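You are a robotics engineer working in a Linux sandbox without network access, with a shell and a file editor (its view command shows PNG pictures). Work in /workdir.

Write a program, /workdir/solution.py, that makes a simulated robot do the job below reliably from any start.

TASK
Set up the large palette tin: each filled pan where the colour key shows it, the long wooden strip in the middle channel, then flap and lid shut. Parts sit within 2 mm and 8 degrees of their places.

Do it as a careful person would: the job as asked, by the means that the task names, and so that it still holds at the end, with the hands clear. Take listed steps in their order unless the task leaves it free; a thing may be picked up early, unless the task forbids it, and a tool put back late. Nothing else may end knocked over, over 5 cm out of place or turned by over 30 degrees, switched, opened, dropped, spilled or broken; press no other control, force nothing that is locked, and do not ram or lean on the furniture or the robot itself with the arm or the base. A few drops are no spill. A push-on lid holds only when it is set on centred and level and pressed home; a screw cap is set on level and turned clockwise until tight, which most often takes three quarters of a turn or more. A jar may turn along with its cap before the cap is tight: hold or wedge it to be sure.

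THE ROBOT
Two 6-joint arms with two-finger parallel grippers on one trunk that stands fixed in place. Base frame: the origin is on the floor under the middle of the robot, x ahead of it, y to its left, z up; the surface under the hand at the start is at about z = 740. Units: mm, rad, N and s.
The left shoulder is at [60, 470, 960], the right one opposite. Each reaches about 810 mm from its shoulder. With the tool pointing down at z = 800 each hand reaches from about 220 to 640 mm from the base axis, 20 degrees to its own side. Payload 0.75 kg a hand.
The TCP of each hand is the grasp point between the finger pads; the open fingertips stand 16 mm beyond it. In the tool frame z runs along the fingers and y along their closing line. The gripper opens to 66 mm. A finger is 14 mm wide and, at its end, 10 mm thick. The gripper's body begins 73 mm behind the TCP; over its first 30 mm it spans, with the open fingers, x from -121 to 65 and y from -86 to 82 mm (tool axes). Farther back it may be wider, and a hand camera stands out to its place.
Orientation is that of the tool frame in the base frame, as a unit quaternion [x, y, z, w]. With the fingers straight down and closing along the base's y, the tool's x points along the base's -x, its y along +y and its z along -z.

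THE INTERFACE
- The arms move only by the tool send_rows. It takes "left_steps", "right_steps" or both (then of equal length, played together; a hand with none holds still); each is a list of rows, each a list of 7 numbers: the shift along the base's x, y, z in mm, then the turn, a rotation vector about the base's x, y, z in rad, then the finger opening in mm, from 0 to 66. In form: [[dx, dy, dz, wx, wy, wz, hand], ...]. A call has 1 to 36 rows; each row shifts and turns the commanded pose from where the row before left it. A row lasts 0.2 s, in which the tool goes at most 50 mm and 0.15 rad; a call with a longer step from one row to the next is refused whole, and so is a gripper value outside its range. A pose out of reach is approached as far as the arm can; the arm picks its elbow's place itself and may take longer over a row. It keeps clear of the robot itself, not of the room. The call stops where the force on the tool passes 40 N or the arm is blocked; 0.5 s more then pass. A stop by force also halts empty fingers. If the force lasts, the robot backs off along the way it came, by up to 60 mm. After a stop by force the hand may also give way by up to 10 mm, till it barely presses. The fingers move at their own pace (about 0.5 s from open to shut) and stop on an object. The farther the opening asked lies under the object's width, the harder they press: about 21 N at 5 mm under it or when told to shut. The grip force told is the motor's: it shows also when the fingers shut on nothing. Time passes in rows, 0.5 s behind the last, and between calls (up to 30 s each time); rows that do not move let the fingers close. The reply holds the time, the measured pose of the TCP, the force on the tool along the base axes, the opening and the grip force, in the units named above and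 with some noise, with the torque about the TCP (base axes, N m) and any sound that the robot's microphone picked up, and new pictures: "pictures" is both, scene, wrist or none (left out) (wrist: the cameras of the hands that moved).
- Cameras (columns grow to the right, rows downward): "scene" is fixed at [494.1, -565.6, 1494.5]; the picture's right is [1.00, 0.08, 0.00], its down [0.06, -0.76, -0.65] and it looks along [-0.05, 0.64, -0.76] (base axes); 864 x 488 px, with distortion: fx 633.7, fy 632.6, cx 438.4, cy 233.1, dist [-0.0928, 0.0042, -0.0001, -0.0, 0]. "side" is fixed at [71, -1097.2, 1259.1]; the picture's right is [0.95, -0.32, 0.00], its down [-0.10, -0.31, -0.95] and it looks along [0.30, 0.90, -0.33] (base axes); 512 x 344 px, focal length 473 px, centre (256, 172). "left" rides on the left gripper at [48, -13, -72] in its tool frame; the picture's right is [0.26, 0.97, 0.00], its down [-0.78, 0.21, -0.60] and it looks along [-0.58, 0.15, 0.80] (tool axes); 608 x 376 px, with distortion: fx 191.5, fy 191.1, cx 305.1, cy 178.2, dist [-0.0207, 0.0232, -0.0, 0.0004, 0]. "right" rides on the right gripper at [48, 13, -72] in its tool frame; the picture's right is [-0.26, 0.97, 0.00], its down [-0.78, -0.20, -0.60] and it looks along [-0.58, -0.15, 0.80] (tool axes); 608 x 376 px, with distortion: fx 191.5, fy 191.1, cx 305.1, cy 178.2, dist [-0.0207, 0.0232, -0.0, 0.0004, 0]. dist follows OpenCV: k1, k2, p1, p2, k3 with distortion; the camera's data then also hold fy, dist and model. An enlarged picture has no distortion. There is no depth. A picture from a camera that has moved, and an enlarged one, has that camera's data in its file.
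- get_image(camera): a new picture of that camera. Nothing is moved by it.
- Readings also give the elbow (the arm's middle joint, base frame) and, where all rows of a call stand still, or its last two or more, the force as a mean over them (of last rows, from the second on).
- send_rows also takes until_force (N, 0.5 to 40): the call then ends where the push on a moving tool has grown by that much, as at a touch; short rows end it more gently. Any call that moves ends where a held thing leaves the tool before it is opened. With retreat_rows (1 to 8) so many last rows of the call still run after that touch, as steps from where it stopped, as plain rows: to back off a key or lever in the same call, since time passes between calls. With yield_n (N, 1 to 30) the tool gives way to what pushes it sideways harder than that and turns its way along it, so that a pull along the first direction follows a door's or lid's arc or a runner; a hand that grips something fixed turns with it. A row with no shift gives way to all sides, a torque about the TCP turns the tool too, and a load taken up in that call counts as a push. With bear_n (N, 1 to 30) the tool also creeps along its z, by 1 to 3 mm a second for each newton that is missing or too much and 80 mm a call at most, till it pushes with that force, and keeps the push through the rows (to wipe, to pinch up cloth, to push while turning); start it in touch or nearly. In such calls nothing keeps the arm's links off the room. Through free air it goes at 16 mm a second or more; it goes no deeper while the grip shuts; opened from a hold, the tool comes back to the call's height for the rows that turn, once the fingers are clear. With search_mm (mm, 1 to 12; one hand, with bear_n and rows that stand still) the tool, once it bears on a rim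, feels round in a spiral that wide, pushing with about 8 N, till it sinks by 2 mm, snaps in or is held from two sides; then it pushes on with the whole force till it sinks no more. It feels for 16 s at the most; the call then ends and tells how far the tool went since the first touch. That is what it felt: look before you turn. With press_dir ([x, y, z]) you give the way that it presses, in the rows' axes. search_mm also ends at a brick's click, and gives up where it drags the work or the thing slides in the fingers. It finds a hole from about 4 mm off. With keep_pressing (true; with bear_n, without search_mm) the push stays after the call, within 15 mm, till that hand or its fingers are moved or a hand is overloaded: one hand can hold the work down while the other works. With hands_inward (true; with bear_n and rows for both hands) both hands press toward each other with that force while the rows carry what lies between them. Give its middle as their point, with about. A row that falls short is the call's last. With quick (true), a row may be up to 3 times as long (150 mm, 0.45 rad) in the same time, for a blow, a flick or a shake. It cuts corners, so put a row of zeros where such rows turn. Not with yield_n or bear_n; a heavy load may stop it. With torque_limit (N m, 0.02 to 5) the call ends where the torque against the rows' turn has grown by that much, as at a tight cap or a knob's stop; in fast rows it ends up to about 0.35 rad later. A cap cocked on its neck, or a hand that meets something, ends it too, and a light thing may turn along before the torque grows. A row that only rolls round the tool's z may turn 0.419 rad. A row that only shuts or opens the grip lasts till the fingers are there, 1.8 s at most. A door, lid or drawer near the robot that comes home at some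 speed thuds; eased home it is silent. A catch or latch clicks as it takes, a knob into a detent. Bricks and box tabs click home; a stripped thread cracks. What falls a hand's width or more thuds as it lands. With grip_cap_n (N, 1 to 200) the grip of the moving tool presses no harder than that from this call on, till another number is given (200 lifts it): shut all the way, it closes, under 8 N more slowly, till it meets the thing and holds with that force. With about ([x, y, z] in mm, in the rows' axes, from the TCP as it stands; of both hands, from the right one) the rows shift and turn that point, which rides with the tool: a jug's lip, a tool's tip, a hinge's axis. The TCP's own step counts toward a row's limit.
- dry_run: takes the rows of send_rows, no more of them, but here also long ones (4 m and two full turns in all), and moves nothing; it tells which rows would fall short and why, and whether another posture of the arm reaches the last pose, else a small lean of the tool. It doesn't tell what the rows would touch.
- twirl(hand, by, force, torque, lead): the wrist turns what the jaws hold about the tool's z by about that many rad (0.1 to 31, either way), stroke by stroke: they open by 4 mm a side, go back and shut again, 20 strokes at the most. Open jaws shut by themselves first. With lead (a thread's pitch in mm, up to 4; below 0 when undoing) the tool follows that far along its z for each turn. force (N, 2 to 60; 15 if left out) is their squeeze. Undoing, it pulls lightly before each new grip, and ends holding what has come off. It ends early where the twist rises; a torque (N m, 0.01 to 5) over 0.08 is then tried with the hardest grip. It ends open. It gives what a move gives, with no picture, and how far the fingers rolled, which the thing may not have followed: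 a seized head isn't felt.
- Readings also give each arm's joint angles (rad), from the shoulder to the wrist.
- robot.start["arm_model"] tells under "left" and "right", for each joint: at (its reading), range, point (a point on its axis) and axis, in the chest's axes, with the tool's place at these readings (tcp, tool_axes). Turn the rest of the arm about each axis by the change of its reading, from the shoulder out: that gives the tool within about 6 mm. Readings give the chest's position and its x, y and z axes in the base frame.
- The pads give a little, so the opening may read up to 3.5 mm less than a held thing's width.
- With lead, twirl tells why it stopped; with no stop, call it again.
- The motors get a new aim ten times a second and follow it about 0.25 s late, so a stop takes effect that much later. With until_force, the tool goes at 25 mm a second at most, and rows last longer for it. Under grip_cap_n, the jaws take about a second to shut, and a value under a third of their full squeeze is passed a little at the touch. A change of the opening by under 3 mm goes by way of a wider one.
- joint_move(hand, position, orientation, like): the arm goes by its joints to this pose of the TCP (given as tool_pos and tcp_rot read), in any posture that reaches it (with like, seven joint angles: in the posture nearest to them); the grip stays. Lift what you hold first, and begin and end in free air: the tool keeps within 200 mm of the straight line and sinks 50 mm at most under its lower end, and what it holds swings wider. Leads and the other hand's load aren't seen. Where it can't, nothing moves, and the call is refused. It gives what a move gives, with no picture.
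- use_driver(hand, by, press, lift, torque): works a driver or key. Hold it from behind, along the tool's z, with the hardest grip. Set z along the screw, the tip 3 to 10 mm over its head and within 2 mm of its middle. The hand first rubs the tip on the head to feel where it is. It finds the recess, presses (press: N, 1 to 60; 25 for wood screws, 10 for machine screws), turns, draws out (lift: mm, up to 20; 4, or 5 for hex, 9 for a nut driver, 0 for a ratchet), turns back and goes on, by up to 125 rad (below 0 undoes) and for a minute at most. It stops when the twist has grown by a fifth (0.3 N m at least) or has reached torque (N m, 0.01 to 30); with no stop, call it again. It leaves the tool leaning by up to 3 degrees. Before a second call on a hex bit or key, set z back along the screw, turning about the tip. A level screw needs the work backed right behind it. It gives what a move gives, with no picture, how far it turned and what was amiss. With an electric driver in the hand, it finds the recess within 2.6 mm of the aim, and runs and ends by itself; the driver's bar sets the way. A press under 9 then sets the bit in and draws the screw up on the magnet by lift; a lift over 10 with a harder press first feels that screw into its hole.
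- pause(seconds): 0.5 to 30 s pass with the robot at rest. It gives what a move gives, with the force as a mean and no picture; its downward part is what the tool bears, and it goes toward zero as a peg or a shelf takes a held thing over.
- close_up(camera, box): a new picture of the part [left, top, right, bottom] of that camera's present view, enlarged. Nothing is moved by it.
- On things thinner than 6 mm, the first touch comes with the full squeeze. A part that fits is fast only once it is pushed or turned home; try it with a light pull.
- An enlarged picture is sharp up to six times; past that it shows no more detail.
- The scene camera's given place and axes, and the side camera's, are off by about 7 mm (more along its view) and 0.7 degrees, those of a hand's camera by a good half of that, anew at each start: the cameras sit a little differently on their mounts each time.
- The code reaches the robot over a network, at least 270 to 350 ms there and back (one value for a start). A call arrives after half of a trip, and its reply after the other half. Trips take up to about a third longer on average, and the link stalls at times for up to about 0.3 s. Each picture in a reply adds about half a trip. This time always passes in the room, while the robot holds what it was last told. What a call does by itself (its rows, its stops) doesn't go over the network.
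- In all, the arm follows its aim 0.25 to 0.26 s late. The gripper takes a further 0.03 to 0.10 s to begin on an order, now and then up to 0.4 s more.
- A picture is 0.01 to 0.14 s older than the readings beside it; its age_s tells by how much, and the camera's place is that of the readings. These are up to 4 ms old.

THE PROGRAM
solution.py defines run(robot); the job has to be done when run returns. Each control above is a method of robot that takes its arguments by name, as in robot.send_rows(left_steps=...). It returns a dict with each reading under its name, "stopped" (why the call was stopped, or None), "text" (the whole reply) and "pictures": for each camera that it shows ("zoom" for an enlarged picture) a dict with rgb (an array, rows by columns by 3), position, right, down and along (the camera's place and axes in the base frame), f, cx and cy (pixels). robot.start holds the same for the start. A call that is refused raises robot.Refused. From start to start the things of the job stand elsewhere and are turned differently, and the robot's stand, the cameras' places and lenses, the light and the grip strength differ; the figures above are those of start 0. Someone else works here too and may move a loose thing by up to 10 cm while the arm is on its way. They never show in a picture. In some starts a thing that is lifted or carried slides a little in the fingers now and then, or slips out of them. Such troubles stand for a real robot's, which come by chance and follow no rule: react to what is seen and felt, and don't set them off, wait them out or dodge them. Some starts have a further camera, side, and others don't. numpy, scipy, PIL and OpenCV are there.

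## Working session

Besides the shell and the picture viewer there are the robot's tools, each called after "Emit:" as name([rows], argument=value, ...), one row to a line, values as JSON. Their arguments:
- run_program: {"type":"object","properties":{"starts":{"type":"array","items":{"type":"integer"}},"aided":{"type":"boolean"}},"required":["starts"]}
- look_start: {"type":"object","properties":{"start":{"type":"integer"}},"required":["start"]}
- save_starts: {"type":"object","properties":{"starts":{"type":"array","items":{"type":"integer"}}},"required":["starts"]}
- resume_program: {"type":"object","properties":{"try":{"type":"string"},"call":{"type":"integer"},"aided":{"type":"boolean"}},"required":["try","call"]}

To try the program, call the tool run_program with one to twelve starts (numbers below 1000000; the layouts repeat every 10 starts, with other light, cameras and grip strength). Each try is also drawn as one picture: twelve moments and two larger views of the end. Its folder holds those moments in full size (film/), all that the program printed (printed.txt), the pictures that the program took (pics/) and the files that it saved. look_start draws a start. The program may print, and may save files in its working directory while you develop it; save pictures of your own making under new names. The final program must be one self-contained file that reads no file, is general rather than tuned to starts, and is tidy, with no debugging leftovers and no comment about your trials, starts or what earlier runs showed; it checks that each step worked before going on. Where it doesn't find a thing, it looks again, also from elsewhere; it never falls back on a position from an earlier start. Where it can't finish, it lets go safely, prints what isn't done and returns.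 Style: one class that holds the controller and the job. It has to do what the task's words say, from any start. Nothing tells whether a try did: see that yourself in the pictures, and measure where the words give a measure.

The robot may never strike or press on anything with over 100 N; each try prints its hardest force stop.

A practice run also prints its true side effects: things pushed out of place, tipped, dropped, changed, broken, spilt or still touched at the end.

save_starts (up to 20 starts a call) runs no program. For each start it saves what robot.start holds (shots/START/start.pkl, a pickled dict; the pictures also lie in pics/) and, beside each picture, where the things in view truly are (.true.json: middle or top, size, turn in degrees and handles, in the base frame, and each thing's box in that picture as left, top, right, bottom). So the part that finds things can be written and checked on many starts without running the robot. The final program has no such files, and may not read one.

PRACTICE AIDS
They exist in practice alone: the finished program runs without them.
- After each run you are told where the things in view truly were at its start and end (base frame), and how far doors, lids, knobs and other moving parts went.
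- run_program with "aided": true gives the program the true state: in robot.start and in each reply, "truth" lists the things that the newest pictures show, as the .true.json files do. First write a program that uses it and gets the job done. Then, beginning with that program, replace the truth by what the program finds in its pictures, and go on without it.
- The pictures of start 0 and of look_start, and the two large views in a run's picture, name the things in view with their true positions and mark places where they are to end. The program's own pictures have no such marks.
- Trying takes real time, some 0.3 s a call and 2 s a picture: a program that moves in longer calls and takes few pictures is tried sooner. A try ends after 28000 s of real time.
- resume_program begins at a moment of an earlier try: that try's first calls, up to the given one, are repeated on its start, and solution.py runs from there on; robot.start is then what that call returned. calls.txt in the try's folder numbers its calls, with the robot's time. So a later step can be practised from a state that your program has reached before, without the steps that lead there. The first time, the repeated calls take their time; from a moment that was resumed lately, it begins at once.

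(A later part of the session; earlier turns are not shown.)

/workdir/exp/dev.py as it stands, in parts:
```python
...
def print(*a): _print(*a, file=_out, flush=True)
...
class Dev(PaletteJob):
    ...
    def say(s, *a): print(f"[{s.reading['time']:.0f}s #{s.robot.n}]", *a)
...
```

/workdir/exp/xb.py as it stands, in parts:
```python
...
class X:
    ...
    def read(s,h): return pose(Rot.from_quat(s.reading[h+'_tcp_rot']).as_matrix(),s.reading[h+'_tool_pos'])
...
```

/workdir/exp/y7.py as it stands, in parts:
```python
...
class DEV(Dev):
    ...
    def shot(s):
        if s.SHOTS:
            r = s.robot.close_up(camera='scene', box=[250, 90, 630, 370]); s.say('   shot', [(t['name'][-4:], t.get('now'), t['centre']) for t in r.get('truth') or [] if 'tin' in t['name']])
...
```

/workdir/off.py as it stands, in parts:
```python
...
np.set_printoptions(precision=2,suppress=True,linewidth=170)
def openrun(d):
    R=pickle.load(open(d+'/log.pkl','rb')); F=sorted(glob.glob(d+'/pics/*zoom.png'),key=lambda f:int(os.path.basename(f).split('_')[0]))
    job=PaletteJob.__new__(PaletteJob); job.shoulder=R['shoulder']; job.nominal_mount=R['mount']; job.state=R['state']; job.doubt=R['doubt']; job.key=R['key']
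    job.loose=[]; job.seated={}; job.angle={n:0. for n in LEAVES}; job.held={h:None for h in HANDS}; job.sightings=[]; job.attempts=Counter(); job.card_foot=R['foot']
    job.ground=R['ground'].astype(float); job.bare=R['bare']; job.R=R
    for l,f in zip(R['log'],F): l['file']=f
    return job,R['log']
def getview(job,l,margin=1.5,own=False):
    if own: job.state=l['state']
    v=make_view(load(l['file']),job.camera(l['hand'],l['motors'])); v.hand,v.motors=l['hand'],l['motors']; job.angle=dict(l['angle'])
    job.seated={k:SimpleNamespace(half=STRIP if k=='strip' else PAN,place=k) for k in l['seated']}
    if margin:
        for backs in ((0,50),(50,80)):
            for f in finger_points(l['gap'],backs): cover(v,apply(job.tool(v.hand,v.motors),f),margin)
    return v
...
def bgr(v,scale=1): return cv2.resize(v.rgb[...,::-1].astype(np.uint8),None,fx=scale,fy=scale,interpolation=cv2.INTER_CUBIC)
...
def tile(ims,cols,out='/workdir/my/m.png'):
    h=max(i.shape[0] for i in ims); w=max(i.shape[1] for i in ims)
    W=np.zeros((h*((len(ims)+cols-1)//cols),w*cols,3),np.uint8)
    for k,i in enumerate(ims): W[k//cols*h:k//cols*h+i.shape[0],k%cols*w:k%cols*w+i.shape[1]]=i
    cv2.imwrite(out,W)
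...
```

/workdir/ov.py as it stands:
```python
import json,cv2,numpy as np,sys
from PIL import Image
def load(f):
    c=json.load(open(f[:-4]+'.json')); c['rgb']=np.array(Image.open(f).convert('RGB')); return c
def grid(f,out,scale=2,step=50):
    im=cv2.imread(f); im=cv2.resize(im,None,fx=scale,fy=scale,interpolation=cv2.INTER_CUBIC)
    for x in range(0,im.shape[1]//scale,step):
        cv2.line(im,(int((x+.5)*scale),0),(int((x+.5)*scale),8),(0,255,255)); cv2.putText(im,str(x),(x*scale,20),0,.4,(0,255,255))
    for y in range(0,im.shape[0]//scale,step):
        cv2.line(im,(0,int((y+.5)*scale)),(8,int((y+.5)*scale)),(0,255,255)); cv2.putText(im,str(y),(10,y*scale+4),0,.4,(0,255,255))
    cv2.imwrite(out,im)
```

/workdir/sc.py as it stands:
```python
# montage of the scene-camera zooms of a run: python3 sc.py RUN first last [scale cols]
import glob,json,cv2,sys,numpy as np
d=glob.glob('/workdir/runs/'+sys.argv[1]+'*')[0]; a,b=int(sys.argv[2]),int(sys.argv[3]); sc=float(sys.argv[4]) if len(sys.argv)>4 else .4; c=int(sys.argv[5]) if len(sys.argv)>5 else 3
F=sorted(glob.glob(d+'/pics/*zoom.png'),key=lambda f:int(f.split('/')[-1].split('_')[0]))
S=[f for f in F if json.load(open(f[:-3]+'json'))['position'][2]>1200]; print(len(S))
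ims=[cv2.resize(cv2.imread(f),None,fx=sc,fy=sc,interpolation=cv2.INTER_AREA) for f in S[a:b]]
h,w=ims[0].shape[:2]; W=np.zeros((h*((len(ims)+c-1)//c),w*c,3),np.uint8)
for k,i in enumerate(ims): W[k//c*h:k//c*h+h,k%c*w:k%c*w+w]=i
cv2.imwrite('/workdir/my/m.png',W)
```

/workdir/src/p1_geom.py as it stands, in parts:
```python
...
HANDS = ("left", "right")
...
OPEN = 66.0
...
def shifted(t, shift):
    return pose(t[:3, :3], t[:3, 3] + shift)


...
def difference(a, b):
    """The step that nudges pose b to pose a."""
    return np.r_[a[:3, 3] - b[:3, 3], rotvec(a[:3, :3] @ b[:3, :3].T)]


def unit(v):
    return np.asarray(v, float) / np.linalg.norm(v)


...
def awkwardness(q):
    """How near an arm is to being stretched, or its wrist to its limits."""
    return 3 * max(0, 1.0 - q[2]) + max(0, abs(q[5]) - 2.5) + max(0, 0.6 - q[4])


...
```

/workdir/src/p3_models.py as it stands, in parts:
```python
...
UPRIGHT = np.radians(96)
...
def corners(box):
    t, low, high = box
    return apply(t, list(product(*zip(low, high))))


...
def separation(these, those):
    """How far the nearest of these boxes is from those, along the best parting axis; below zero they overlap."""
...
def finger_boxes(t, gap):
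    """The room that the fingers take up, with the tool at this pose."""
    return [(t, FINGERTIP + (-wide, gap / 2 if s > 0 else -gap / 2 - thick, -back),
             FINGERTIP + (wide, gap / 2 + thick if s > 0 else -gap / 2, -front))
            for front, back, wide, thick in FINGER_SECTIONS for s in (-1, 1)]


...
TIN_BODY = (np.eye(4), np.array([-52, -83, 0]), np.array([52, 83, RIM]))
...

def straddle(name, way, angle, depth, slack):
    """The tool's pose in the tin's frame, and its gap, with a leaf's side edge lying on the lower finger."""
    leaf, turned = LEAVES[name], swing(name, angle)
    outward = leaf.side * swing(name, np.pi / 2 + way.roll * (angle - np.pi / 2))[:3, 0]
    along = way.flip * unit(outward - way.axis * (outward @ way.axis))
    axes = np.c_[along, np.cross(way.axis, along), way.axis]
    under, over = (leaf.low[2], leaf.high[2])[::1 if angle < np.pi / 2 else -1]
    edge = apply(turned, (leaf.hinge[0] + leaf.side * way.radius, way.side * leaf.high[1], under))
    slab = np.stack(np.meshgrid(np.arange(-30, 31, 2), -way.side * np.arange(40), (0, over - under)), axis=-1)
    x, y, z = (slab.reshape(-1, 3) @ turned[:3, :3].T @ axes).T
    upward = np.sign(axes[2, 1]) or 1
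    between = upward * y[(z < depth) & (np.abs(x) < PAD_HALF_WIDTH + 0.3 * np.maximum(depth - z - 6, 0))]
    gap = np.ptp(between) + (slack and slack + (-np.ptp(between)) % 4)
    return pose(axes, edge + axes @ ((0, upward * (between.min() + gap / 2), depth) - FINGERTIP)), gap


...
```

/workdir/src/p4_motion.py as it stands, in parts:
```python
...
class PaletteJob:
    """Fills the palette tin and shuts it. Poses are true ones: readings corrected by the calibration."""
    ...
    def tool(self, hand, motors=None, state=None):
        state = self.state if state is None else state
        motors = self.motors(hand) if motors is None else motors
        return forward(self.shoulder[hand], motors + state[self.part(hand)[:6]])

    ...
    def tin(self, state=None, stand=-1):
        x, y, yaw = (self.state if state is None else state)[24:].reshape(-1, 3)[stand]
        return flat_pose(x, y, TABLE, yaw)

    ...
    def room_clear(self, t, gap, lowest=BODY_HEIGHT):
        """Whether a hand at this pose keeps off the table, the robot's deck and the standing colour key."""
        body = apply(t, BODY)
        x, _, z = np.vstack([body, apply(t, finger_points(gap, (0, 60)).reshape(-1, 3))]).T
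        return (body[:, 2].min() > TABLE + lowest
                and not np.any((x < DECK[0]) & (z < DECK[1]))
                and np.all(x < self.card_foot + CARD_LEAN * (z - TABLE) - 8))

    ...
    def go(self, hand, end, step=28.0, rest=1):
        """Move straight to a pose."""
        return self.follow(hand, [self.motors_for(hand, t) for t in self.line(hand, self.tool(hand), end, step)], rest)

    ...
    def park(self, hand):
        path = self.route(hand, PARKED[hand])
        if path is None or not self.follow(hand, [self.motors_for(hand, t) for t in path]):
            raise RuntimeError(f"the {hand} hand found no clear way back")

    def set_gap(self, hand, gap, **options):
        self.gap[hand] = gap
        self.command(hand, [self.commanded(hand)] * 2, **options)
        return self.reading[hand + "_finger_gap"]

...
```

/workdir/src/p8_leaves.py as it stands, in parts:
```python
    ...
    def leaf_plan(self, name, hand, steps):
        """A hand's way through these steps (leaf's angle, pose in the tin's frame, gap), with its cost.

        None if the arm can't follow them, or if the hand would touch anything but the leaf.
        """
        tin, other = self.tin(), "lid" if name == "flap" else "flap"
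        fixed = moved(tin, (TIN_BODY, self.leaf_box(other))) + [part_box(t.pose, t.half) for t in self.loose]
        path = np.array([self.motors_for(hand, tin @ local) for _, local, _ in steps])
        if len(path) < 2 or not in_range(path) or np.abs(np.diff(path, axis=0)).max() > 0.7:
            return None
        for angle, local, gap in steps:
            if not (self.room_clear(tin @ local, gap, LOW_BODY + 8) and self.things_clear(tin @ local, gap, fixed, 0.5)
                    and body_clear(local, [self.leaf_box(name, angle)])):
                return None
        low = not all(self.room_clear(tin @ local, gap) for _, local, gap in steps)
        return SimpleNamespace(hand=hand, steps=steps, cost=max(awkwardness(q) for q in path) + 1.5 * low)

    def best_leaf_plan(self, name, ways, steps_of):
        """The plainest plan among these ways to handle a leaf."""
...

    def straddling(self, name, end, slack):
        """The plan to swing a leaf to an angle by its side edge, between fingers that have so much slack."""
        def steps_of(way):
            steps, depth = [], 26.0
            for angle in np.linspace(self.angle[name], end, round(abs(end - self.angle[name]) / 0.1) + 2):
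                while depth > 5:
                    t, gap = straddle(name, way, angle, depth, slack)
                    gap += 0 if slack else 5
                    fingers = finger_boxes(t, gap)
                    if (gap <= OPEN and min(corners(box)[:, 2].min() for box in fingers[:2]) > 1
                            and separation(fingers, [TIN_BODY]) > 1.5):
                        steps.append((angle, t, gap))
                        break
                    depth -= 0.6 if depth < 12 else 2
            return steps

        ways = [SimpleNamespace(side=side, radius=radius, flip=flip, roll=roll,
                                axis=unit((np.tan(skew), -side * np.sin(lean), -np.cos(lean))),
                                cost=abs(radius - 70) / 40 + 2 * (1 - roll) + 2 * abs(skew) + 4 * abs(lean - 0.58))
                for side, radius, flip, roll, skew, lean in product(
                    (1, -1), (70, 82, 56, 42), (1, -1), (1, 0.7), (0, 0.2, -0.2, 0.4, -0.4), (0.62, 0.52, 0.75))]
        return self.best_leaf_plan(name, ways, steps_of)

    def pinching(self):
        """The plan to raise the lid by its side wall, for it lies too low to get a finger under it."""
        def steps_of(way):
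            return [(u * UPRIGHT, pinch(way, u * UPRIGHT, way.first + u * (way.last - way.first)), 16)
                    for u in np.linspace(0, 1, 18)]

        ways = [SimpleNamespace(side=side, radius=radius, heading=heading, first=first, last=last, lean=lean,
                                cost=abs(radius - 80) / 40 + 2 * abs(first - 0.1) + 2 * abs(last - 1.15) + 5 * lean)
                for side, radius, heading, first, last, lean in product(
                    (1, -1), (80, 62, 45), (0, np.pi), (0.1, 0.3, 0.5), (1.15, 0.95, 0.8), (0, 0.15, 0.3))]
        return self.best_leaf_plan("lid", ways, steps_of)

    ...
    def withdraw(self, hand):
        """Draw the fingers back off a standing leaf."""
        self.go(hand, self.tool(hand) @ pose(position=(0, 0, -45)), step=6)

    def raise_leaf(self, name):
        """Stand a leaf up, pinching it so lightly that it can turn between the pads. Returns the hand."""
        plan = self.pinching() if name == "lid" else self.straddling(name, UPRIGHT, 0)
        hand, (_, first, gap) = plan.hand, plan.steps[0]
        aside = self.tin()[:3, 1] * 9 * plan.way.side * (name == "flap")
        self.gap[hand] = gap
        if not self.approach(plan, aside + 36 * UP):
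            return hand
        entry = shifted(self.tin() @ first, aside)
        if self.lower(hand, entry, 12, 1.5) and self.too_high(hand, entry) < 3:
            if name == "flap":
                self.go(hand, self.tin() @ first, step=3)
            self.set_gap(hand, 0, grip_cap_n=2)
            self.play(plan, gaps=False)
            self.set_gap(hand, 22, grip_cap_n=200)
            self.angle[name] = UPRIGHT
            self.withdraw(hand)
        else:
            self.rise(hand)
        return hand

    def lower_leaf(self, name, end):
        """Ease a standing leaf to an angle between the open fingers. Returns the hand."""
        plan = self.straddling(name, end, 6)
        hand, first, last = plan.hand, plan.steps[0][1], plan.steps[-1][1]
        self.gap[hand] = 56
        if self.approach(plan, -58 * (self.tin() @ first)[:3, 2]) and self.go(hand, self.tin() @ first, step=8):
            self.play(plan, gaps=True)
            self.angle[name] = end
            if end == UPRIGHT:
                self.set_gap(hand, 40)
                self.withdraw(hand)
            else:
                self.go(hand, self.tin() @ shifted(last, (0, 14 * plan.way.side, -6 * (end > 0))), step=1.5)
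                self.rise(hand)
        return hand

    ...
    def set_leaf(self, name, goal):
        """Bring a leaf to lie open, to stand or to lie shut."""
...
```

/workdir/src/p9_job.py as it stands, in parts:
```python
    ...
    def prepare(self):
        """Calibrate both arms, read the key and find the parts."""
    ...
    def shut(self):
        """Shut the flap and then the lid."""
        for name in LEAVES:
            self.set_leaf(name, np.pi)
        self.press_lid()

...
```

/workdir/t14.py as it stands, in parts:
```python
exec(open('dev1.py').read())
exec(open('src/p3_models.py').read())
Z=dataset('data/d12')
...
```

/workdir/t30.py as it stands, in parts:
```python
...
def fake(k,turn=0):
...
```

View /workdir/my/m.png

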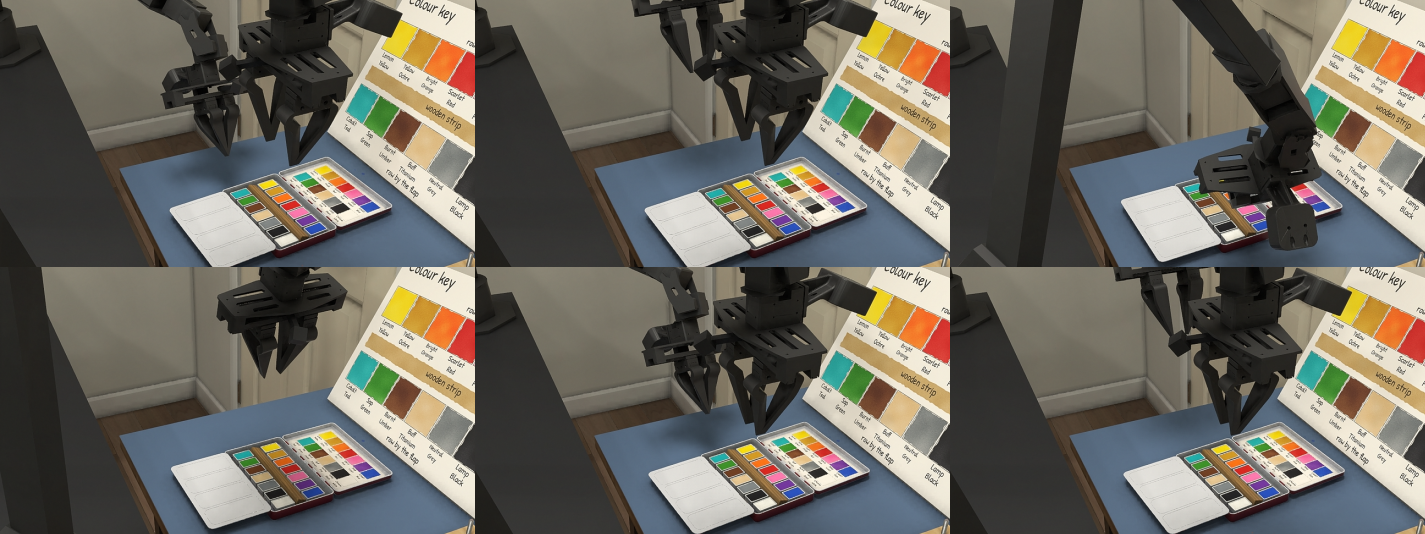

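```bash
cd /workdir; python3 - <<'E'
p='src/p3_models.py'; s=open(p).read()
s=s.replace('def straddle(name, way, angle, depth, slack):','def straddle(name, way, angle, depth, least_gap):')
s=s.replace('    gap = np.ptp(between) + (slack and slack + (-np.ptp(between)) % 4)\n','    gap = max(least_gap, 6 + 4 * np.ceil(np.ptp(between) / 4))\n')
open(p,'w').write(s)
p='src/p8_leaves.py'; s=open(p).read()
old=s[s.index("    def straddling("):s.index("    def pinching(")]
new='''    def straddling(self, name, end):
        """The plan to swing a leaf to an angle, its side edge lying on the lower of the open fingers.

        From lying open, the leaf has room under it for a fingertip alone. So the hand leans far, and crowds
        the edge as it goes, lest that creep off.
        """
        raising = self.angle[name] == 0

        def steps_of(way):
            steps, depth = [], 26.0
            for angle in np.linspace(self.angle[name], end, round(abs(end - self.angle[name]) / 0.1) + 2):
                while depth > 5:
                    t, gap = straddle(name, way, angle, depth, self.LIFT_GAP * raising)
                    fingers = finger_boxes(t, gap)
                    if (gap <= OPEN and min(corners(box)[:, 2].min() for box in fingers[:2]) > 1
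                            and separation(fingers, [TIN_BODY]) > 1.5):
                        steps.append((angle, shifted(t, (0, -way.side * self.DRIFT * angle * raising, 0)), gap))
                        break
                    depth -= 0.6 if depth < 14 else 2
            return steps

        leans = self.LEANS if raising else (0.58, 0.5, 0.7)
        ways = [SimpleNamespace(side=side, radius=radius, flip=flip, roll=roll,
                                axis=unit((np.tan(skew), -side * np.sin(lean), -np.cos(lean))),
                                cost=abs(radius - 70) / 40 + 2 * (1 - roll) + 2 * abs(skew) + 8 * abs(lean - leans[0]))
                for side, radius, flip, roll, skew, lean in product(
                    self.SIDES, (70, 82, 56, 42), (1, -1), (1, 0.7), (0, 0.2, -0.2, 0.4, -0.4), leans)]
        return self.best_leaf_plan(name, ways, steps_of)

    LIFT_GAP, DRIFT, LEANS, SIDES = 54, 8, (0.76, 0.68, 0.6), (1, -1)

'''
s=s.replace(old,new)
s=s.replace("LOW_BODY + 8)","LOW_BODY + 4)")
s=s.replace('''        low = not all(self.room_clear(tin @ local, gap) for _, local, gap in steps)
        return SimpleNamespace(hand=hand, steps=steps, cost=max(awkwardness(q) for q in path) + 1.5 * low)
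''','''        return SimpleNamespace(hand=hand, steps=steps, cost=max(awkwardness(q) for q in path))
''')
s=s.replace("self.straddling(name, UPRIGHT, 0)","self.straddling(name, UPRIGHT)").replace("self.straddling(name, end, 6)","self.straddling(name, end)")
old=s[s.index('            if name == "flap":\n                self.go(hand'):s.index("            self.angle[name] = UPRIGHT\n            self.withdraw(hand)")]
new='''            if name == "flap":
                self.go(hand, self.tin() @ first, step=3)
            else:
                self.set_gap(hand, 0, grip_cap_n=2)
            self.play(plan, gaps=False)
            self.set_gap(hand, OPEN if name == "flap" else 22, grip_cap_n=200)
'''
s=s.replace(old,new)
open(p,'w').write(s)
E
cat > exp/y8.py <<'E'


class DEV(DEV):
    def carry_on(s): pass
    def play(s, plan, gaps):
        r = super().play(plan, gaps)
        s.say('  end', difference(s.tool(plan.hand), s.tin() @ plan.steps[-1][1])[:3])
        s.robot.get_image(camera=plan.hand)
        return r
    def see_leaf(s, hand, name):
        super().see_leaf(hand, name)
        f = [t for t in s.robot.last.get('truth') or [] if name in t['name']]
        if f:
            true = np.radians(180 - f[0]['now']); s.say('  TRUE', name, 180 - f[0]['now'])
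            if abs(true - s.angle[name]) > 0.2: s.say('  MISREAD'); s.angle[name] = 0.0 if true < 0.1 else true
    def experiment(s):
        s.prepare()
        for drift, lean, side in ((8, .76, 1), (8, .76, -1), (0, .76, 1), (0, .76, -1), (14, .76, 1), (14, .76, -1), (8, .6, 1), (8, .6, -1)):
            s.DRIFT, s.LEANS, s.SIDES = drift, (lean, lean - .06), (side,); s.attempts.clear()
            s.say('TRY', drift, lean, side)
            try:
                s.see_leaf(s.raise_leaf('flap'), 'flap')
                s.SIDES = (1, -1)
                s.set_leaf('flap', 0.0)
            except RuntimeError as e: s.say(e)
            if s.angle['flap'] > 2.4: break
        s.DRIFT, s.LEANS, s.SIDES = 8, (.76, .68, .6), (1, -1)
        s.shut(); s.shot()
        for h in HANDS: s.park(h)
        s.shot()
E
./build.sh exp/y7.py exp/y8.py; python3 - <<'E'
import json,glob
for f in glob.glob('/workdir/shots/0/pics/*.true.json'):
    for t in json.load(open(f))['things']:
        if 'flap' in t['name'] or 'lid' in t['name']: print(f[-25:],t)
E
cat > t31.py <<'E'
exec(open('t30.py').read().split("if __name__")[0])
for k in range(10):
    job=fake(k); out=[]
    for side in (1,-1):
        job.SIDES=(side,); job.angle['flap']=0.; t0=time.time()
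        try:
            p=job.straddling('flap',UPRIGHT); out.append(f"{p.hand[0]} c{p.cost:.1f} r{p.way.radius} f{p.way.flip} ro{p.way.roll} ax{p.way.axis} {time.time()-t0:.0f}s")
        except RuntimeError as e: out.append(f'none {time.time()-t0:.0f}s')
    print(k,out)
E
timeout 500 python3 t31.py
```

```text
2081 solution.py
0/pics/000_side.true.json {'name': 'large tin flap', 'centre': [337.0, -54.0, 757.0], 'handles': [[289.0, -55.0, 756.0]], 'moves': 'turns', 'axis': [0.02, -1.0, 0.0], 'pivot': [385.0, -52.0, 757.0], 'now': 180.0, 'shut_open': [0.0, 180.0], 'box': [203, 214, 256, 245]}
/pics/000_scene.true.json {'name': 'large tin flap', 'centre': [337.0, -54.0, 757.0], 'handles': [[289.0, -55.0, 756.0]], 'moves': 'turns', 'axis': [0.02, -1.0, 0.0], 'pivot': [385.0, -52.0, 757.0], 'now': 180.0, 'shut_open': [0.0, 180.0], 'box': [313, 237, 393, 327]}
/pics/000_right.true.json {'name': 'large tin flap', 'centre': [337.0, -54.0, 757.0], 'handles': [[289.0, -55.0, 756.0]], 'moves': 'turns', 'axis': [0.02, -1.0, 0.0], 'pivot': [385.0, -52.0, 757.0], 'now': 180.0, 'shut_open': [0.0, 180.0], 'box': [333, 40, 430, 121]}
0/pics/000_left.true.json {'name': 'large tin flap', 'centre': [337.0, -54.0, 757.0], 'handles': [[289.0, -55.0, 756.0]], 'moves': 'turns', 'axis': [0.02, -1.0, 0.0], 'pivot': [385.0, -52.0, 757.0], 'now': 180.0, 'shut_open': [0.0, 180.0], 'box': [103, -6, 231, 105]}
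0 ['l c0.2 r70 f1 ro1 ax[ 0.   -0.69 -0.72] 0s', 'r c0.3 r82 f1 ro1 ax[ 0.    0.69 -0.72] 0s']
1 ['l c0.8 r42 f1 ro1 ax[ 0.   -0.69 -0.72] 0s', 'r c0.1 r70 f1 ro1 ax[ 0.    0.69 -0.72] 0s']
2 ['l c0.2 r70 f1 ro1 ax[ 0.   -0.69 -0.72] 0s', 'r c0.6 r70 f1 ro1 ax[ 0.    0.63 -0.78] 0s']
3 ['l c0.8 r56 f1 ro1 ax[-0.2  -0.68 -0.71] 0s', 'r c0.3 r82 f1 ro1 ax[ 0.    0.69 -0.72] 0s']
4 ['l c0.2 r70 f1 ro1 ax[ 0.   -0.69 -0.72] 0s', 'r c0.1 r70 f1 ro1 ax[ 0.    0.69 -0.72] 0s']
5 ['l c0.6 r70 f1 ro1 ax[ 0.2  -0.68 -0.71] 0s', 'r c0.2 r70 f1 ro1 ax[ 0.    0.69 -0.72] 0s']
6 ['l c0.3 r56 f1 ro1 ax[ 0.   -0.69 -0.72] 0s', 'r c0.5 r82 f1 ro1 ax[ 0.    0.69 -0.72] 0s']
7 ['l c0.4 r82 f1 ro1 ax[ 0.   -0.69 -0.72] 0s', 'r c0.8 r56 f1 ro1 ax[-0.2   0.68 -0.71] 0s']
8 ['none 4s', 'r c0.2 r70 f-1 ro1 ax[ 0.    0.69 -0.72] 0s']
9 ['l c0.4 r70 f1 ro1 ax[-0.2  -0.68 -0.71] 0s', 'r c0.1 r70 f1 ro1 ax[ 0.    0.69 -0.72] 0s']
```

Emit:
run_program(starts=[14,18], aided=true)

```text
start 14: the program ran to its end; ended at 797 s after 315 calls; force stops 0; side effects: none; picture: runs/024_start14/film.png
truly, at the start (base frame, mm): large palette tin middle [420.0, -55.0, 748.0], turned -90.0 degrees; filled pan middle [270.0, 103.0, 745.0], turned 103.0 degrees; filled pan middle [385.0, -179.0, 745.0], turned -88.0 degrees; filled pan middle [430.0, 148.0, 745.0], turned 91.0 degrees; filled pan middle [269.0, -198.0, 745.0], turned -144.0 degrees; filled pan middle [514.0, -182.0, 745.0], turned -64.0 degrees; filled pan middle [447.0, -216.0, 745.0], turned 159.0 degrees; filled pan middle [287.0, -37.0, 745.0], turned -121.0 degrees; filled pan middle [488.0, 142.0, 745.0], turned 94.0 degrees; filled pan middle [587.0, -153.0, 745.0], turned -54.0 degrees; filled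 pan middle [573.0, -238.0, 745.0], turned -27.0 degrees; filled pan middle [333.0, -135.0, 745.0], turned 144.0 degrees; filled pan middle [306.0, -246.0, 745.0], turned 72.0 degrees; filled pan middle [243.0, -279.0, 745.0], turned 98.0 degrees; filled pan middle [602.0, -16.0, 745.0], turned -67.0 degrees; long wooden strip middle [516.0, 63.0, 745.0], turned 0.0 degrees
truly, at the end (base frame, mm): large palette tin middle [426.0, -67.0, 748.0], turned -95.0 degrees; filled pan middle [270.0, 103.0, 745.0], turned 103.0 degrees; filled pan middle [384.0, -182.0, 745.0], turned -88.0 degrees; filled pan middle [430.0, 148.0, 745.0], turned 91.0 degrees; filled pan middle [269.0, -198.0, 745.0], turned -144.0 degrees; filled pan middle [514.0, -182.0, 745.0], turned -64.0 degrees; filled pan middle [447.0, -216.0, 745.0], turned 159.0 degrees; filled pan middle [287.0, -37.0, 745.0], turned -121.0 degrees; filled pan middle [488.0, 142.0, 745.0], turned 94.0 degrees; filled pan middle [586.0, -156.0, 745.0], turned -54.0 degrees; filled pan middle [573.0, -238.0, 745.0], turned -27.0 degrees; filled pan middle [334.0, -136.0, 745.0], turned 145.0 degrees; filled pan middle [306.0, -246.0, 745.0], turned 72.0 degrees; filled pan middle [243.0, -279.0, 745.0], turned 98.0 degrees; filled pan middle [610.0, -20.0, 745.0], turned -60.0 degrees; long wooden strip middle [516.0, 63.0, 745.0], turned 0.0 degrees
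EXC

start 18: the program ran to its end; ended at 416 s after 166 calls; force stops 0; side effects: none; picture: runs/024_start18/film.png
truly, at the start (base frame, mm): large palette tin middle [427.0, -39.0, 748.0], turned -177.0 degrees; filled pan middle [374.0, 121.0, 745.0], turned 163.0 degrees; filled pan middle [296.0, -251.0, 745.0], turned 2.0 degrees; filled pan middle [583.0, 13.0, 745.0], turned 82.0 degrees; filled pan middle [256.0, -191.0, 745.0], turned -131.0 degrees; filled pan middle [446.0, -208.0, 745.0], turned -77.0 degrees; filled pan middle [599.0, -68.0, 745.0], turned -96.0 degrees; filled pan middle [359.0, 60.0, 745.0], turned 49.0 degrees; filled pan middle [289.0, -38.0, 745.0], turned 91.0 degrees; filled pan middle [535.0, -154.0, 745.0], turned -124.0 degrees; filled pan middle [586.0, -169.0, 745.0], turned -66.0 degrees; filled pan middle [365.0, -228.0, 745.0], turned 36.0 degrees; filled pan middle [309.0, -134.0, 745.0], turned -123.0 degrees; filled pan middle [249.0, -129.0, 745.0], turned 170.0 degrees; filled pan middle [322.0, 125.0, 745.0], turned 58.0 degrees; long wooden strip middle [500.0, 89.0, 745.0], turned -23.0 degrees
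truly, at the end (base frame, mm): large palette tin middle [432.0, -47.0, 748.0], turned 179.0 degrees; filled pan middle [374.0, 121.0, 745.0], turned 163.0 degrees; filled pan middle [296.0, -251.0, 745.0], turned 2.0 degrees; filled pan middle [583.0, 13.0, 745.0], turned 82.0 degrees; filled pan middle [256.0, -191.0, 745.0], turned -131.0 degrees; filled pan middle [441.0, -233.0, 745.0], turned -124.0 degrees; filled pan middle [599.0, -68.0, 745.0], turned -96.0 degrees; filled pan middle [343.0, 56.0, 745.0], turned 51.0 degrees; filled pan middle [289.0, -38.0, 745.0], turned 91.0 degrees; filled pan middle [542.0, -154.0, 745.0], turned -126.0 degrees; filled pan middle [586.0, -169.0, 745.0], turned -66.0 degrees; filled pan middle [365.0, -229.0, 745.0], turned 36.0 degrees; filled pan middle [309.0, -134.0, 745.0], turned -123.0 degrees; filled pan middle [249.0, -129.0, 745.0], turned 170.0 degrees; filled pan middle [322.0, 125.0, 745.0], turned 58.0 degrees; long wooden strip middle [500.0, 89.0, 745.0], turned -23.0 degrees
```

```bash
cd /workdir; for d in runs/024*; do echo == $d; cat $d/dev.txt | cut -c1-220 | grep -v 'shot' | sed "s/'side'/s/; s/'radius'/r/; s/'flip'.*'axis'//; s/'cost.*)}//" ; done
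```

```text
== runs/024_start14
[4s #2]   find_tin left
[8s #4]   NEW STAND [415.1 -41.5  -0.1] 0
[32s #15]   find_tin right
[72s #31]   find_tin right
[117s #50] SURVEY 13 [4, 5, 10, 8, 12, 2, 11, 1, 7, 9, 'strip', 0, 6] foot 638.0 dt [3, 2, 7, 4, 7, 4, 7, 3, 4, 8, False, 3, 4]
[117s #50] TRY 8 0.76 1
[136s #56] LEAF left c 0.2 {s: 1, r: 70, : [0.0, -0.69, -0.72],  [ 3.2 -0.4  0.9] 54.3
[141s #58]   end [ 0.1 -2.3 -0.4]
[156s #64]   NEW STAND [424.6 -52.1   2.5] [-0.4 -2.9]
[156s #64]   see_leaf flap 87
[170s #69] LEAF right c 0.1 {s: -1, r: 70, : [0.0, 0.55, -0.84],  [ 1.1 -0.5  1.6] 55.8
[175s #71]   end [-0.2 -0.9  1.4]
[186s #76]   NEW STAND [423.4 -50.1   0.8] [-1.4  2.8]
[186s #76]   see_leaf flap 0
[186s #77] TRY 8 0.76 -1
[203s #83] LEAF right c 0.0 {s: -1, r: 70, : [0.0, 0.69, -0.72],  [1.9 0.5 0.1] 53.9
[208s #85]   end [ 1.1  1.3 -0.9]
[224s #91]   NEW STAND [422.8 -47.8  -0.8] [-1.3  2.4]
[224s #91]   see_leaf flap 86
[236s #95] LEAF right c 0.2 {s: -1, r: 70, : [0.0, 0.55, -0.84],  [ 0.3 -0.3  1.6] 55.8
[241s #97]   end [2.1 3.3 4.1]
[254s #102]   NEW STAND [421.7 -42.   -3.1] [-2.1  6.2]
[254s #102]   see_leaf flap 0
[254s #103] TRY 0 0.76 1
[276s #111] LEAF left c 0.1 {s: 1, r: 70, : [0.0, -0.69, -0.72],  [2.8 1.1 1.8] 53.8
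[282s #113]   end [ 1.7  2.2 -0.3]
[295s #118]   see_leaf flap 86
[307s #122] LEAF left c 0.2 {s: 1, r: 70, : [0.0, -0.55, -0.84],  [ 3.3  0.2 -0.9] 56.1
[313s #124]   end [ 1.9 -2.2  1.5]
[325s #129]   NEW STAND [421.3 -47.   -0.3] [-0.7 -4.5]
[325s #129]   see_leaf flap 0
[325s #130] TRY 0 0.76 -1
[345s #137] LEAF right c 0.0 {s: -1, r: 70, : [0.0, 0.69, -0.72],  [1.8 1.2 0.7] 54.0
[351s #139]   end [ 0.8 -0.9 -0.1]
[364s #144]   NEW STAND [421.5 -44.9  -1.8] [0.2 2.3]
[364s #144]   see_leaf flap 84
[377s #149] LEAF left c 0.2 {s: 1, r: 70, : [0.0, -0.55, -0.84],  [ 2.1  0.3 -0.7] 55.8
[383s #151]   end [ 0.4  2.2 -1.2]
[394s #156]   NEW STAND [421.  -47.9  -0.2] [-0.5 -3.3]
[394s #156]   see_leaf flap 0
[394s #157] TRY 14 0.76 1
[408s #162] LEAF left c 0.2 {s: 1, r: 70, : [0.0, -0.69, -0.72],  [ 1.1 -0.2 -0.6] 54.3
[413s #164]   end [ 0.1  0.4 -3.7]
[427s #169]   NEW STAND [423.  -54.5   3.6] [ 2.1 -6.3]
[427s #169]   see_leaf flap 87
[440s #174] LEAF right c 0.1 {s: -1, r: 70, : [0.0, 0.55, -0.84],  [1.2 1.5 1.8] 56.2
[445s #176]   end [1.6 0.2 1.7]
[457s #181]   NEW STAND [421.1 -50.5   1.8] [-2.1  4.1]
[457s #181]   see_leaf flap 0
[457s #182] TRY 14 0.76 -1
[474s #188] LEAF right c 0.0 {s: -1, r: 70, : [0.0, 0.69, -0.72],  [ 1.3 -0.5  1.4] 54.1
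[480s #190]   end [-1.4  0.2 -2.7]
[492s #195]   NEW STAND [423.  -43.3  -1.9] [1.1 7. ]
[492s #195]   see_leaf flap 86
[505s #200] LEAF left c 0.2 {s: 1, r: 70, : [0.0, -0.55, -0.84],  [ 1.4  0.1 -0.2] 56.0
[511s #202]   end [-0.3 -2.4 -1.3]
[523s #207]   NEW STAND [423.9 -45.5  -0.5] [ 0.9 -2.3]
[523s #207]   see_leaf flap 0
[523s #208] TRY 8 0.6 1
[539s #214] LEAF left c 0.2 {s: 1, r: 70, : [0.0, -0.56, -0.83],  [ 0.1 -0.8 -0.9] 53.6
[545s #216]   end [ 0.3 -0.9  0.1]
[560s #222]   NEW STAND [426.5 -51.8   2.9] [ 2.6 -6.1]
[560s #222]   see_leaf flap 87
[574s #227] LEAF right c 0.1 {s: -1, r: 70, : [0.0, 0.55, -0.84],  [0.1 0.2 1. ] 55.9
[579s #229]   end [2.6 1.2 1.3]
[591s #234]   NEW STAND [423.8 -48.3   0.5] [-2.8  3.6]
[591s #234]   see_leaf flap 0
[591s #235] TRY 8 0.6 -1
[608s #241] LEAF right c 0.1 {s: -1, r: 70, : [0.0, 0.56, -0.83],  [-0.4 -1.9  1.5] 53.7
[614s #243]   end [-0.5 -0.8  0.8]
[627s #248]   NEW STAND [427.1 -41.5  -3.4] [2.5 7. ]
[627s #248]   see_leaf flap 84
[640s #253] LEAF left c 0.2 {s: 1, r: 70, : [0.0, -0.55, -0.84],  [ 0.3  1.5 -1.4] 55.7
[645s #255]   end [-0.7 -0.9 -1.3]
[657s #260]   NEW STAND [426.  -43.3  -1.6] [-0.8 -2.1]
[657s #260]   see_leaf flap 0
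[674s #267] LEAF left c 0.1 {s: 1, r: 70, : [0.0, -0.69, -0.72],  [2.3 0.2 0. ] 54.3
[679s #269]   end [ 1.4 -1.7 -4. ]
[694s #275]   NEW STAND [428.  -48.3   1.4] [ 2.  -4.5]
[694s #275]   see_leaf flap 84
[708s #280] LEAF right c 0.0 {s: -1, r: 70, : [0.0, 0.55, -0.84],  [-0.3 -1.4  1.9] 55.8
[714s #282]   end [-2.1  2.2  1.1]
  !! call 285 send_rows stopped in row 9 (right hand): the held thing left the tool; the commanded pose is now the measured one time: 721.3 | left_tool_pos: [311.0, 348.6, 993.5] | left_tcp_rot: [0.001, 1.0, 0.0, 0.005] 
  ~ call 286 ['heard: thud']
[729s #289]   NEW STAND [436.2 -61.   -3. ] [  8.3 -12.4]
[729s #289]   see_leaf flap 174
[749s #296] LEAF right c 0.4 {s: -1, r: 80, 'heading': 3.14, 'first': 0.3, 'last': 1.15, 'lean': 0,  [-0.3  0.7  1.1] 4.8
[754s #298]   end [ 3.2 -4.1 -3.4]
[766s #303]   see_leaf lid 96
[779s #307] LEAF right c 0.9 {s: -1, r: 82, : [0.0, 0.55, -0.84],  [ 0.5 -2.7 -3.4] 56.1
[784s #309]   end [ 0.9 -2.7 -2.7]
  ~ call 311 ['heard: click']
[796s #314]   see_leaf lid 164
Traceback (most recent call last):
  File "solution.py", line 1976, in run
    try: job.experiment()
         ~~~~~~~~~~~~~~^^
  File "solution.py", line 2079, in experiment
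  File "solution.py", line 1925, in shut
    self.set_leaf(name, np.pi)
    ~~~~~~~~~~~~~^^^^^^^^^^^^^
  File "solution.py", line 1800, in set_leaf
    raise RuntimeError(f"the {name} could not be swung")
RuntimeError: the lid could not be swung

== runs/024_start18
[4s #2]   find_tin left
[8s #4]   NEW STAND [421.1 -40.  -87.6] 0
[31s #15]   find_tin right
[46s #21]   find_tin right
[78s #33]   find_tin right
[126s #52] SURVEY 15 [3, 10, 5, 0, 4, 8, 11, 1, 12, 2, 6, 7, 9, None, None] foot 634.0 dt [6, 6, 8, 4, 4, 7, 7, 7, 9, 12, 5, 12, 12, False, False]
[126s #52] TRY 8 0.76 1
[126s #52] neither hand can swing the flap
[126s #52] TRY 8 0.76 -1
[154s #61] LEAF right c 0.2 {s: -1, r: 70, : [0.0, 0.69, -0.72],  [-8.   1.5 -2.1] 54.1
[160s #63]   end [-0.2 -1.  -4.1]
[168s #68]   NEW STAND [433.1 -37.4 -88.9] [4.8 1.2]
[168s #68]   see_leaf flap 82
[183s #73] LEAF left c 0.0 {s: -1, r: 70, : [0.0, 0.55, -0.84],  [ 1.6 -0.1  0.6] 55.8
[188s #75]   end [ 5.1 -3.6  8.7]
[201s #80]   NEW STAND [438.6 -38.6 -90.6] [ 5.5 -0.8]
[201s #80]   see_leaf flap 0
[201s #81] TRY 0 0.76 1
[201s #81] neither hand can swing the flap
[201s #81] TRY 0 0.76 -1
[227s #89] LEAF right c 0.4 {s: -1, r: 70, : [-0.2, 0.68, -0.71],  [-8.1  1.2 -2. ] 53.8
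[233s #91]   end [-0.2 -1.8 -1.6]
[241s #96]   NEW STAND [441.5 -37.8 -92. ] [ 2.5 -0.3]
[241s #96]   see_leaf flap 180
[241s #97] the flap could not be swung
[263s #104] LEAF left c 2.4 {s: -1, r: 45, 'heading': 0, 'first': 0.5, 'last': 1.15, 'lean': 0,  [ 1.7  1.4 -1.9] 1.9
[268s #106]   end [-0.1  1.2 -5.8]
[280s #111]   see_leaf lid 80
[294s #116] LEAF right c 0.0 {s: -1, r: 70, : [0.0, 0.55, -0.84],  [ 1.5 -1.4 -1.7] 55.9
[301s #118]   end [ 3.  -3.7 -1.1]
[313s #123]   see_leaf lid 0
[324s #127]   NEW STAND [429.  -54.7 -92.2] [-13.5 -15.6]
[331s #129]   see_leaf lid 0
[352s #137] LEAF right c 2.6 {s: -1, r: 80, 'heading': 0, 'first': 0.1, 'last': 0.8, 'lean': 0.15,  [-0.8 -0.4 -1.6] 2.7
[358s #139]   end [ 0.3 -3.4 -1.8]
[363s #142]   travel failed [ 366.9 -104.3  996.8]
[363s #142]   travel failed [ 336.6 -103.1  986.4]
[363s #142]   travel failed [ 398.4 -105.5 1002.9]
[363s #142]   travel failed [ 308.  -102.   971.8]
[363s #142]   travel failed [ 368.7 -121.9  996.8]
[363s #142]   travel failed [ 339.4 -129.8  986.4]
[363s #142]   travel failed [370.4 -86.9 996.8]
[363s #142]   travel failed [341.8 -76.8 986.4]
[363s #142]   travel failed [ 430.5 -106.8 1004.6]
[368s #144]   see_leaf lid 92
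[375s #148] LEAF right c 0.3 {s: -1, r: 82, : [0.0, 0.55, -0.84],  [-0.9 -1.4 -3. ] 56.1
[381s #150]   end [ 1.1 -0.8 -1.9]
  ~ call 152 ['heard: click']
[393s #155]   see_leaf lid 168
```

```bash
cd /workdir; python3 sc.py 024_start18 4 20 0.42 5; cp my/m.png my/a.png; python3 sc.py 024_start14 34 42 0.42 5; python3 -c "
import cv2,numpy as np
a=cv2.imread('/workdir/my/a.png'); b=cv2.imread('/workdir/my/m.png'); w=max(a.shape[1],b.shape[1])
p=lambda i:np.pad(i,((0,0),(0,w-i.shape[1]),(0,0)))
cv2.imwrite('/workdir/my/m.png',np.vstack([p(a),p(b)]))"; grep -n shot runs/024_start18/dev.txt | cut -c1-100 | tail -12
```

```text
17
40
30:[241s #97]    shot [(' tin', None, [441.0, -39.0, 748.0])]
33:[268s #106]    shot [(' tin', None, [444.0, -3.0, 759.0])]
36:[280s #112]    shot [(' tin', None, [444.0, -5.0, 748.0])]
38:[301s #118]    shot [(' tin', None, [437.0, -56.0, 748.0])]
41:[313s #124]    shot [(' tin', None, [427.0, -54.0, 748.0])]
44:[331s #130]    shot [(' tin', None, [427.0, -54.0, 748.0])]
46:[358s #139]    shot [(' tin', None, [427.0, -55.0, 748.0])]
58:[368s #145]    shot [(' tin', None, [427.0, -55.0, 748.0])]
60:[381s #150]    shot [(' tin', None, [432.0, -47.0, 748.0])]
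64:[393s #156]    shot [(' tin', None, [432.0, -47.0, 748.0])]
65:[409s #163]    shot [(' tin', None, [432.0, -47.0, 748.0])]
66:[416s #166]    shot [(' tin', None, [432.0, -47.0, 748.0])]
```

View /workdir/my/m.png

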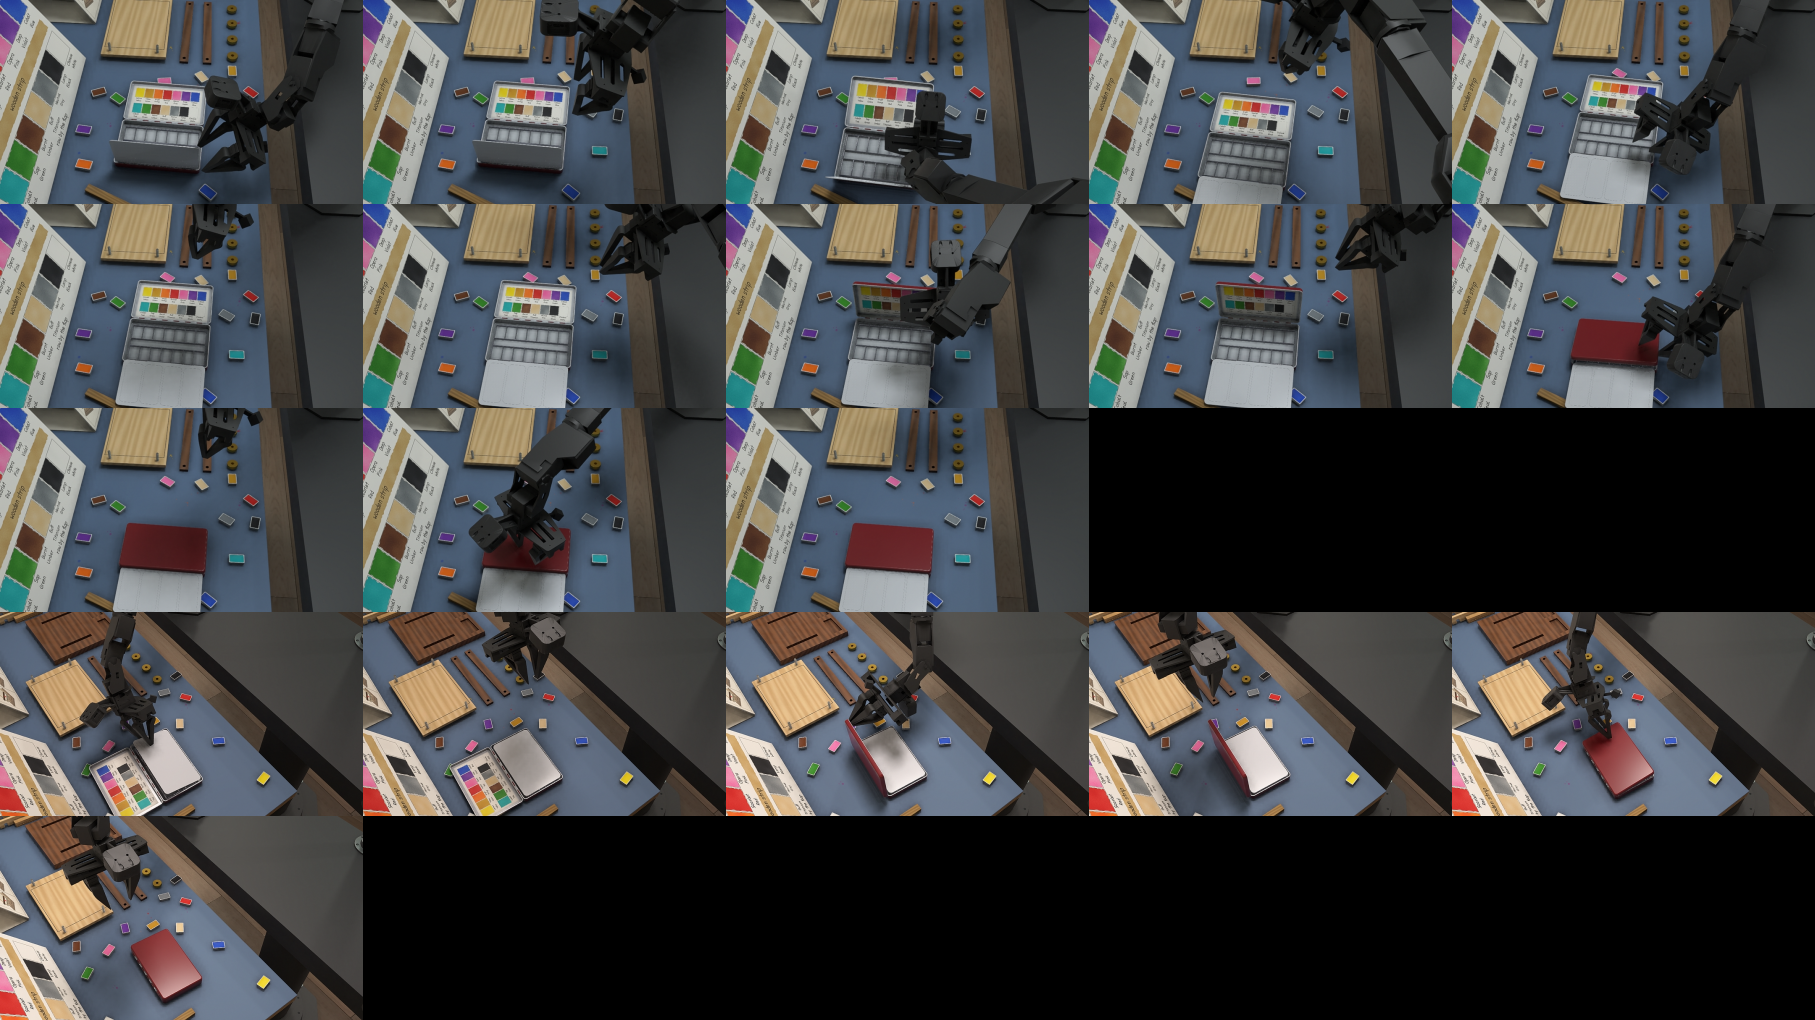

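```bash
cd /workdir; python3 - <<'E'
s=open('off.py').read()
s=s.replace("    job=PaletteJob.__new__","    F=[f for f in F if json.load(open(f[:-3]+'json'))['position'][2]<1200]\n    job=PaletteJob.__new__")
s=s.replace("def openrun(d):\n","def openrun(d):\n    d=d if '/' in d else glob.glob('/workdir/runs/'+d+'*')[0]\n")
open('off.py','w').write(s)
E
cat > t32.py <<'E'
exec(open('off.py').read())
ims=[]
for r,ns in (('024_start14',(64,76,289,303,314)),('024_start18',(68,96,144,155)),('023_start11',(358,)),('023_start12',(666,680))):
    job,L=openrun(r); by={l['n']:l for l in L}
    for n in ns:
        v=getview(job,by[n],3,own=True); im=bgr(v,.6); cv2.putText(im,f'{r[-2:]} {n}',(3,14),0,.5,(0,255,0)); ims.append(im)
tile(ims,4)
E
python3 t32.py
```

```text
(no output)
```

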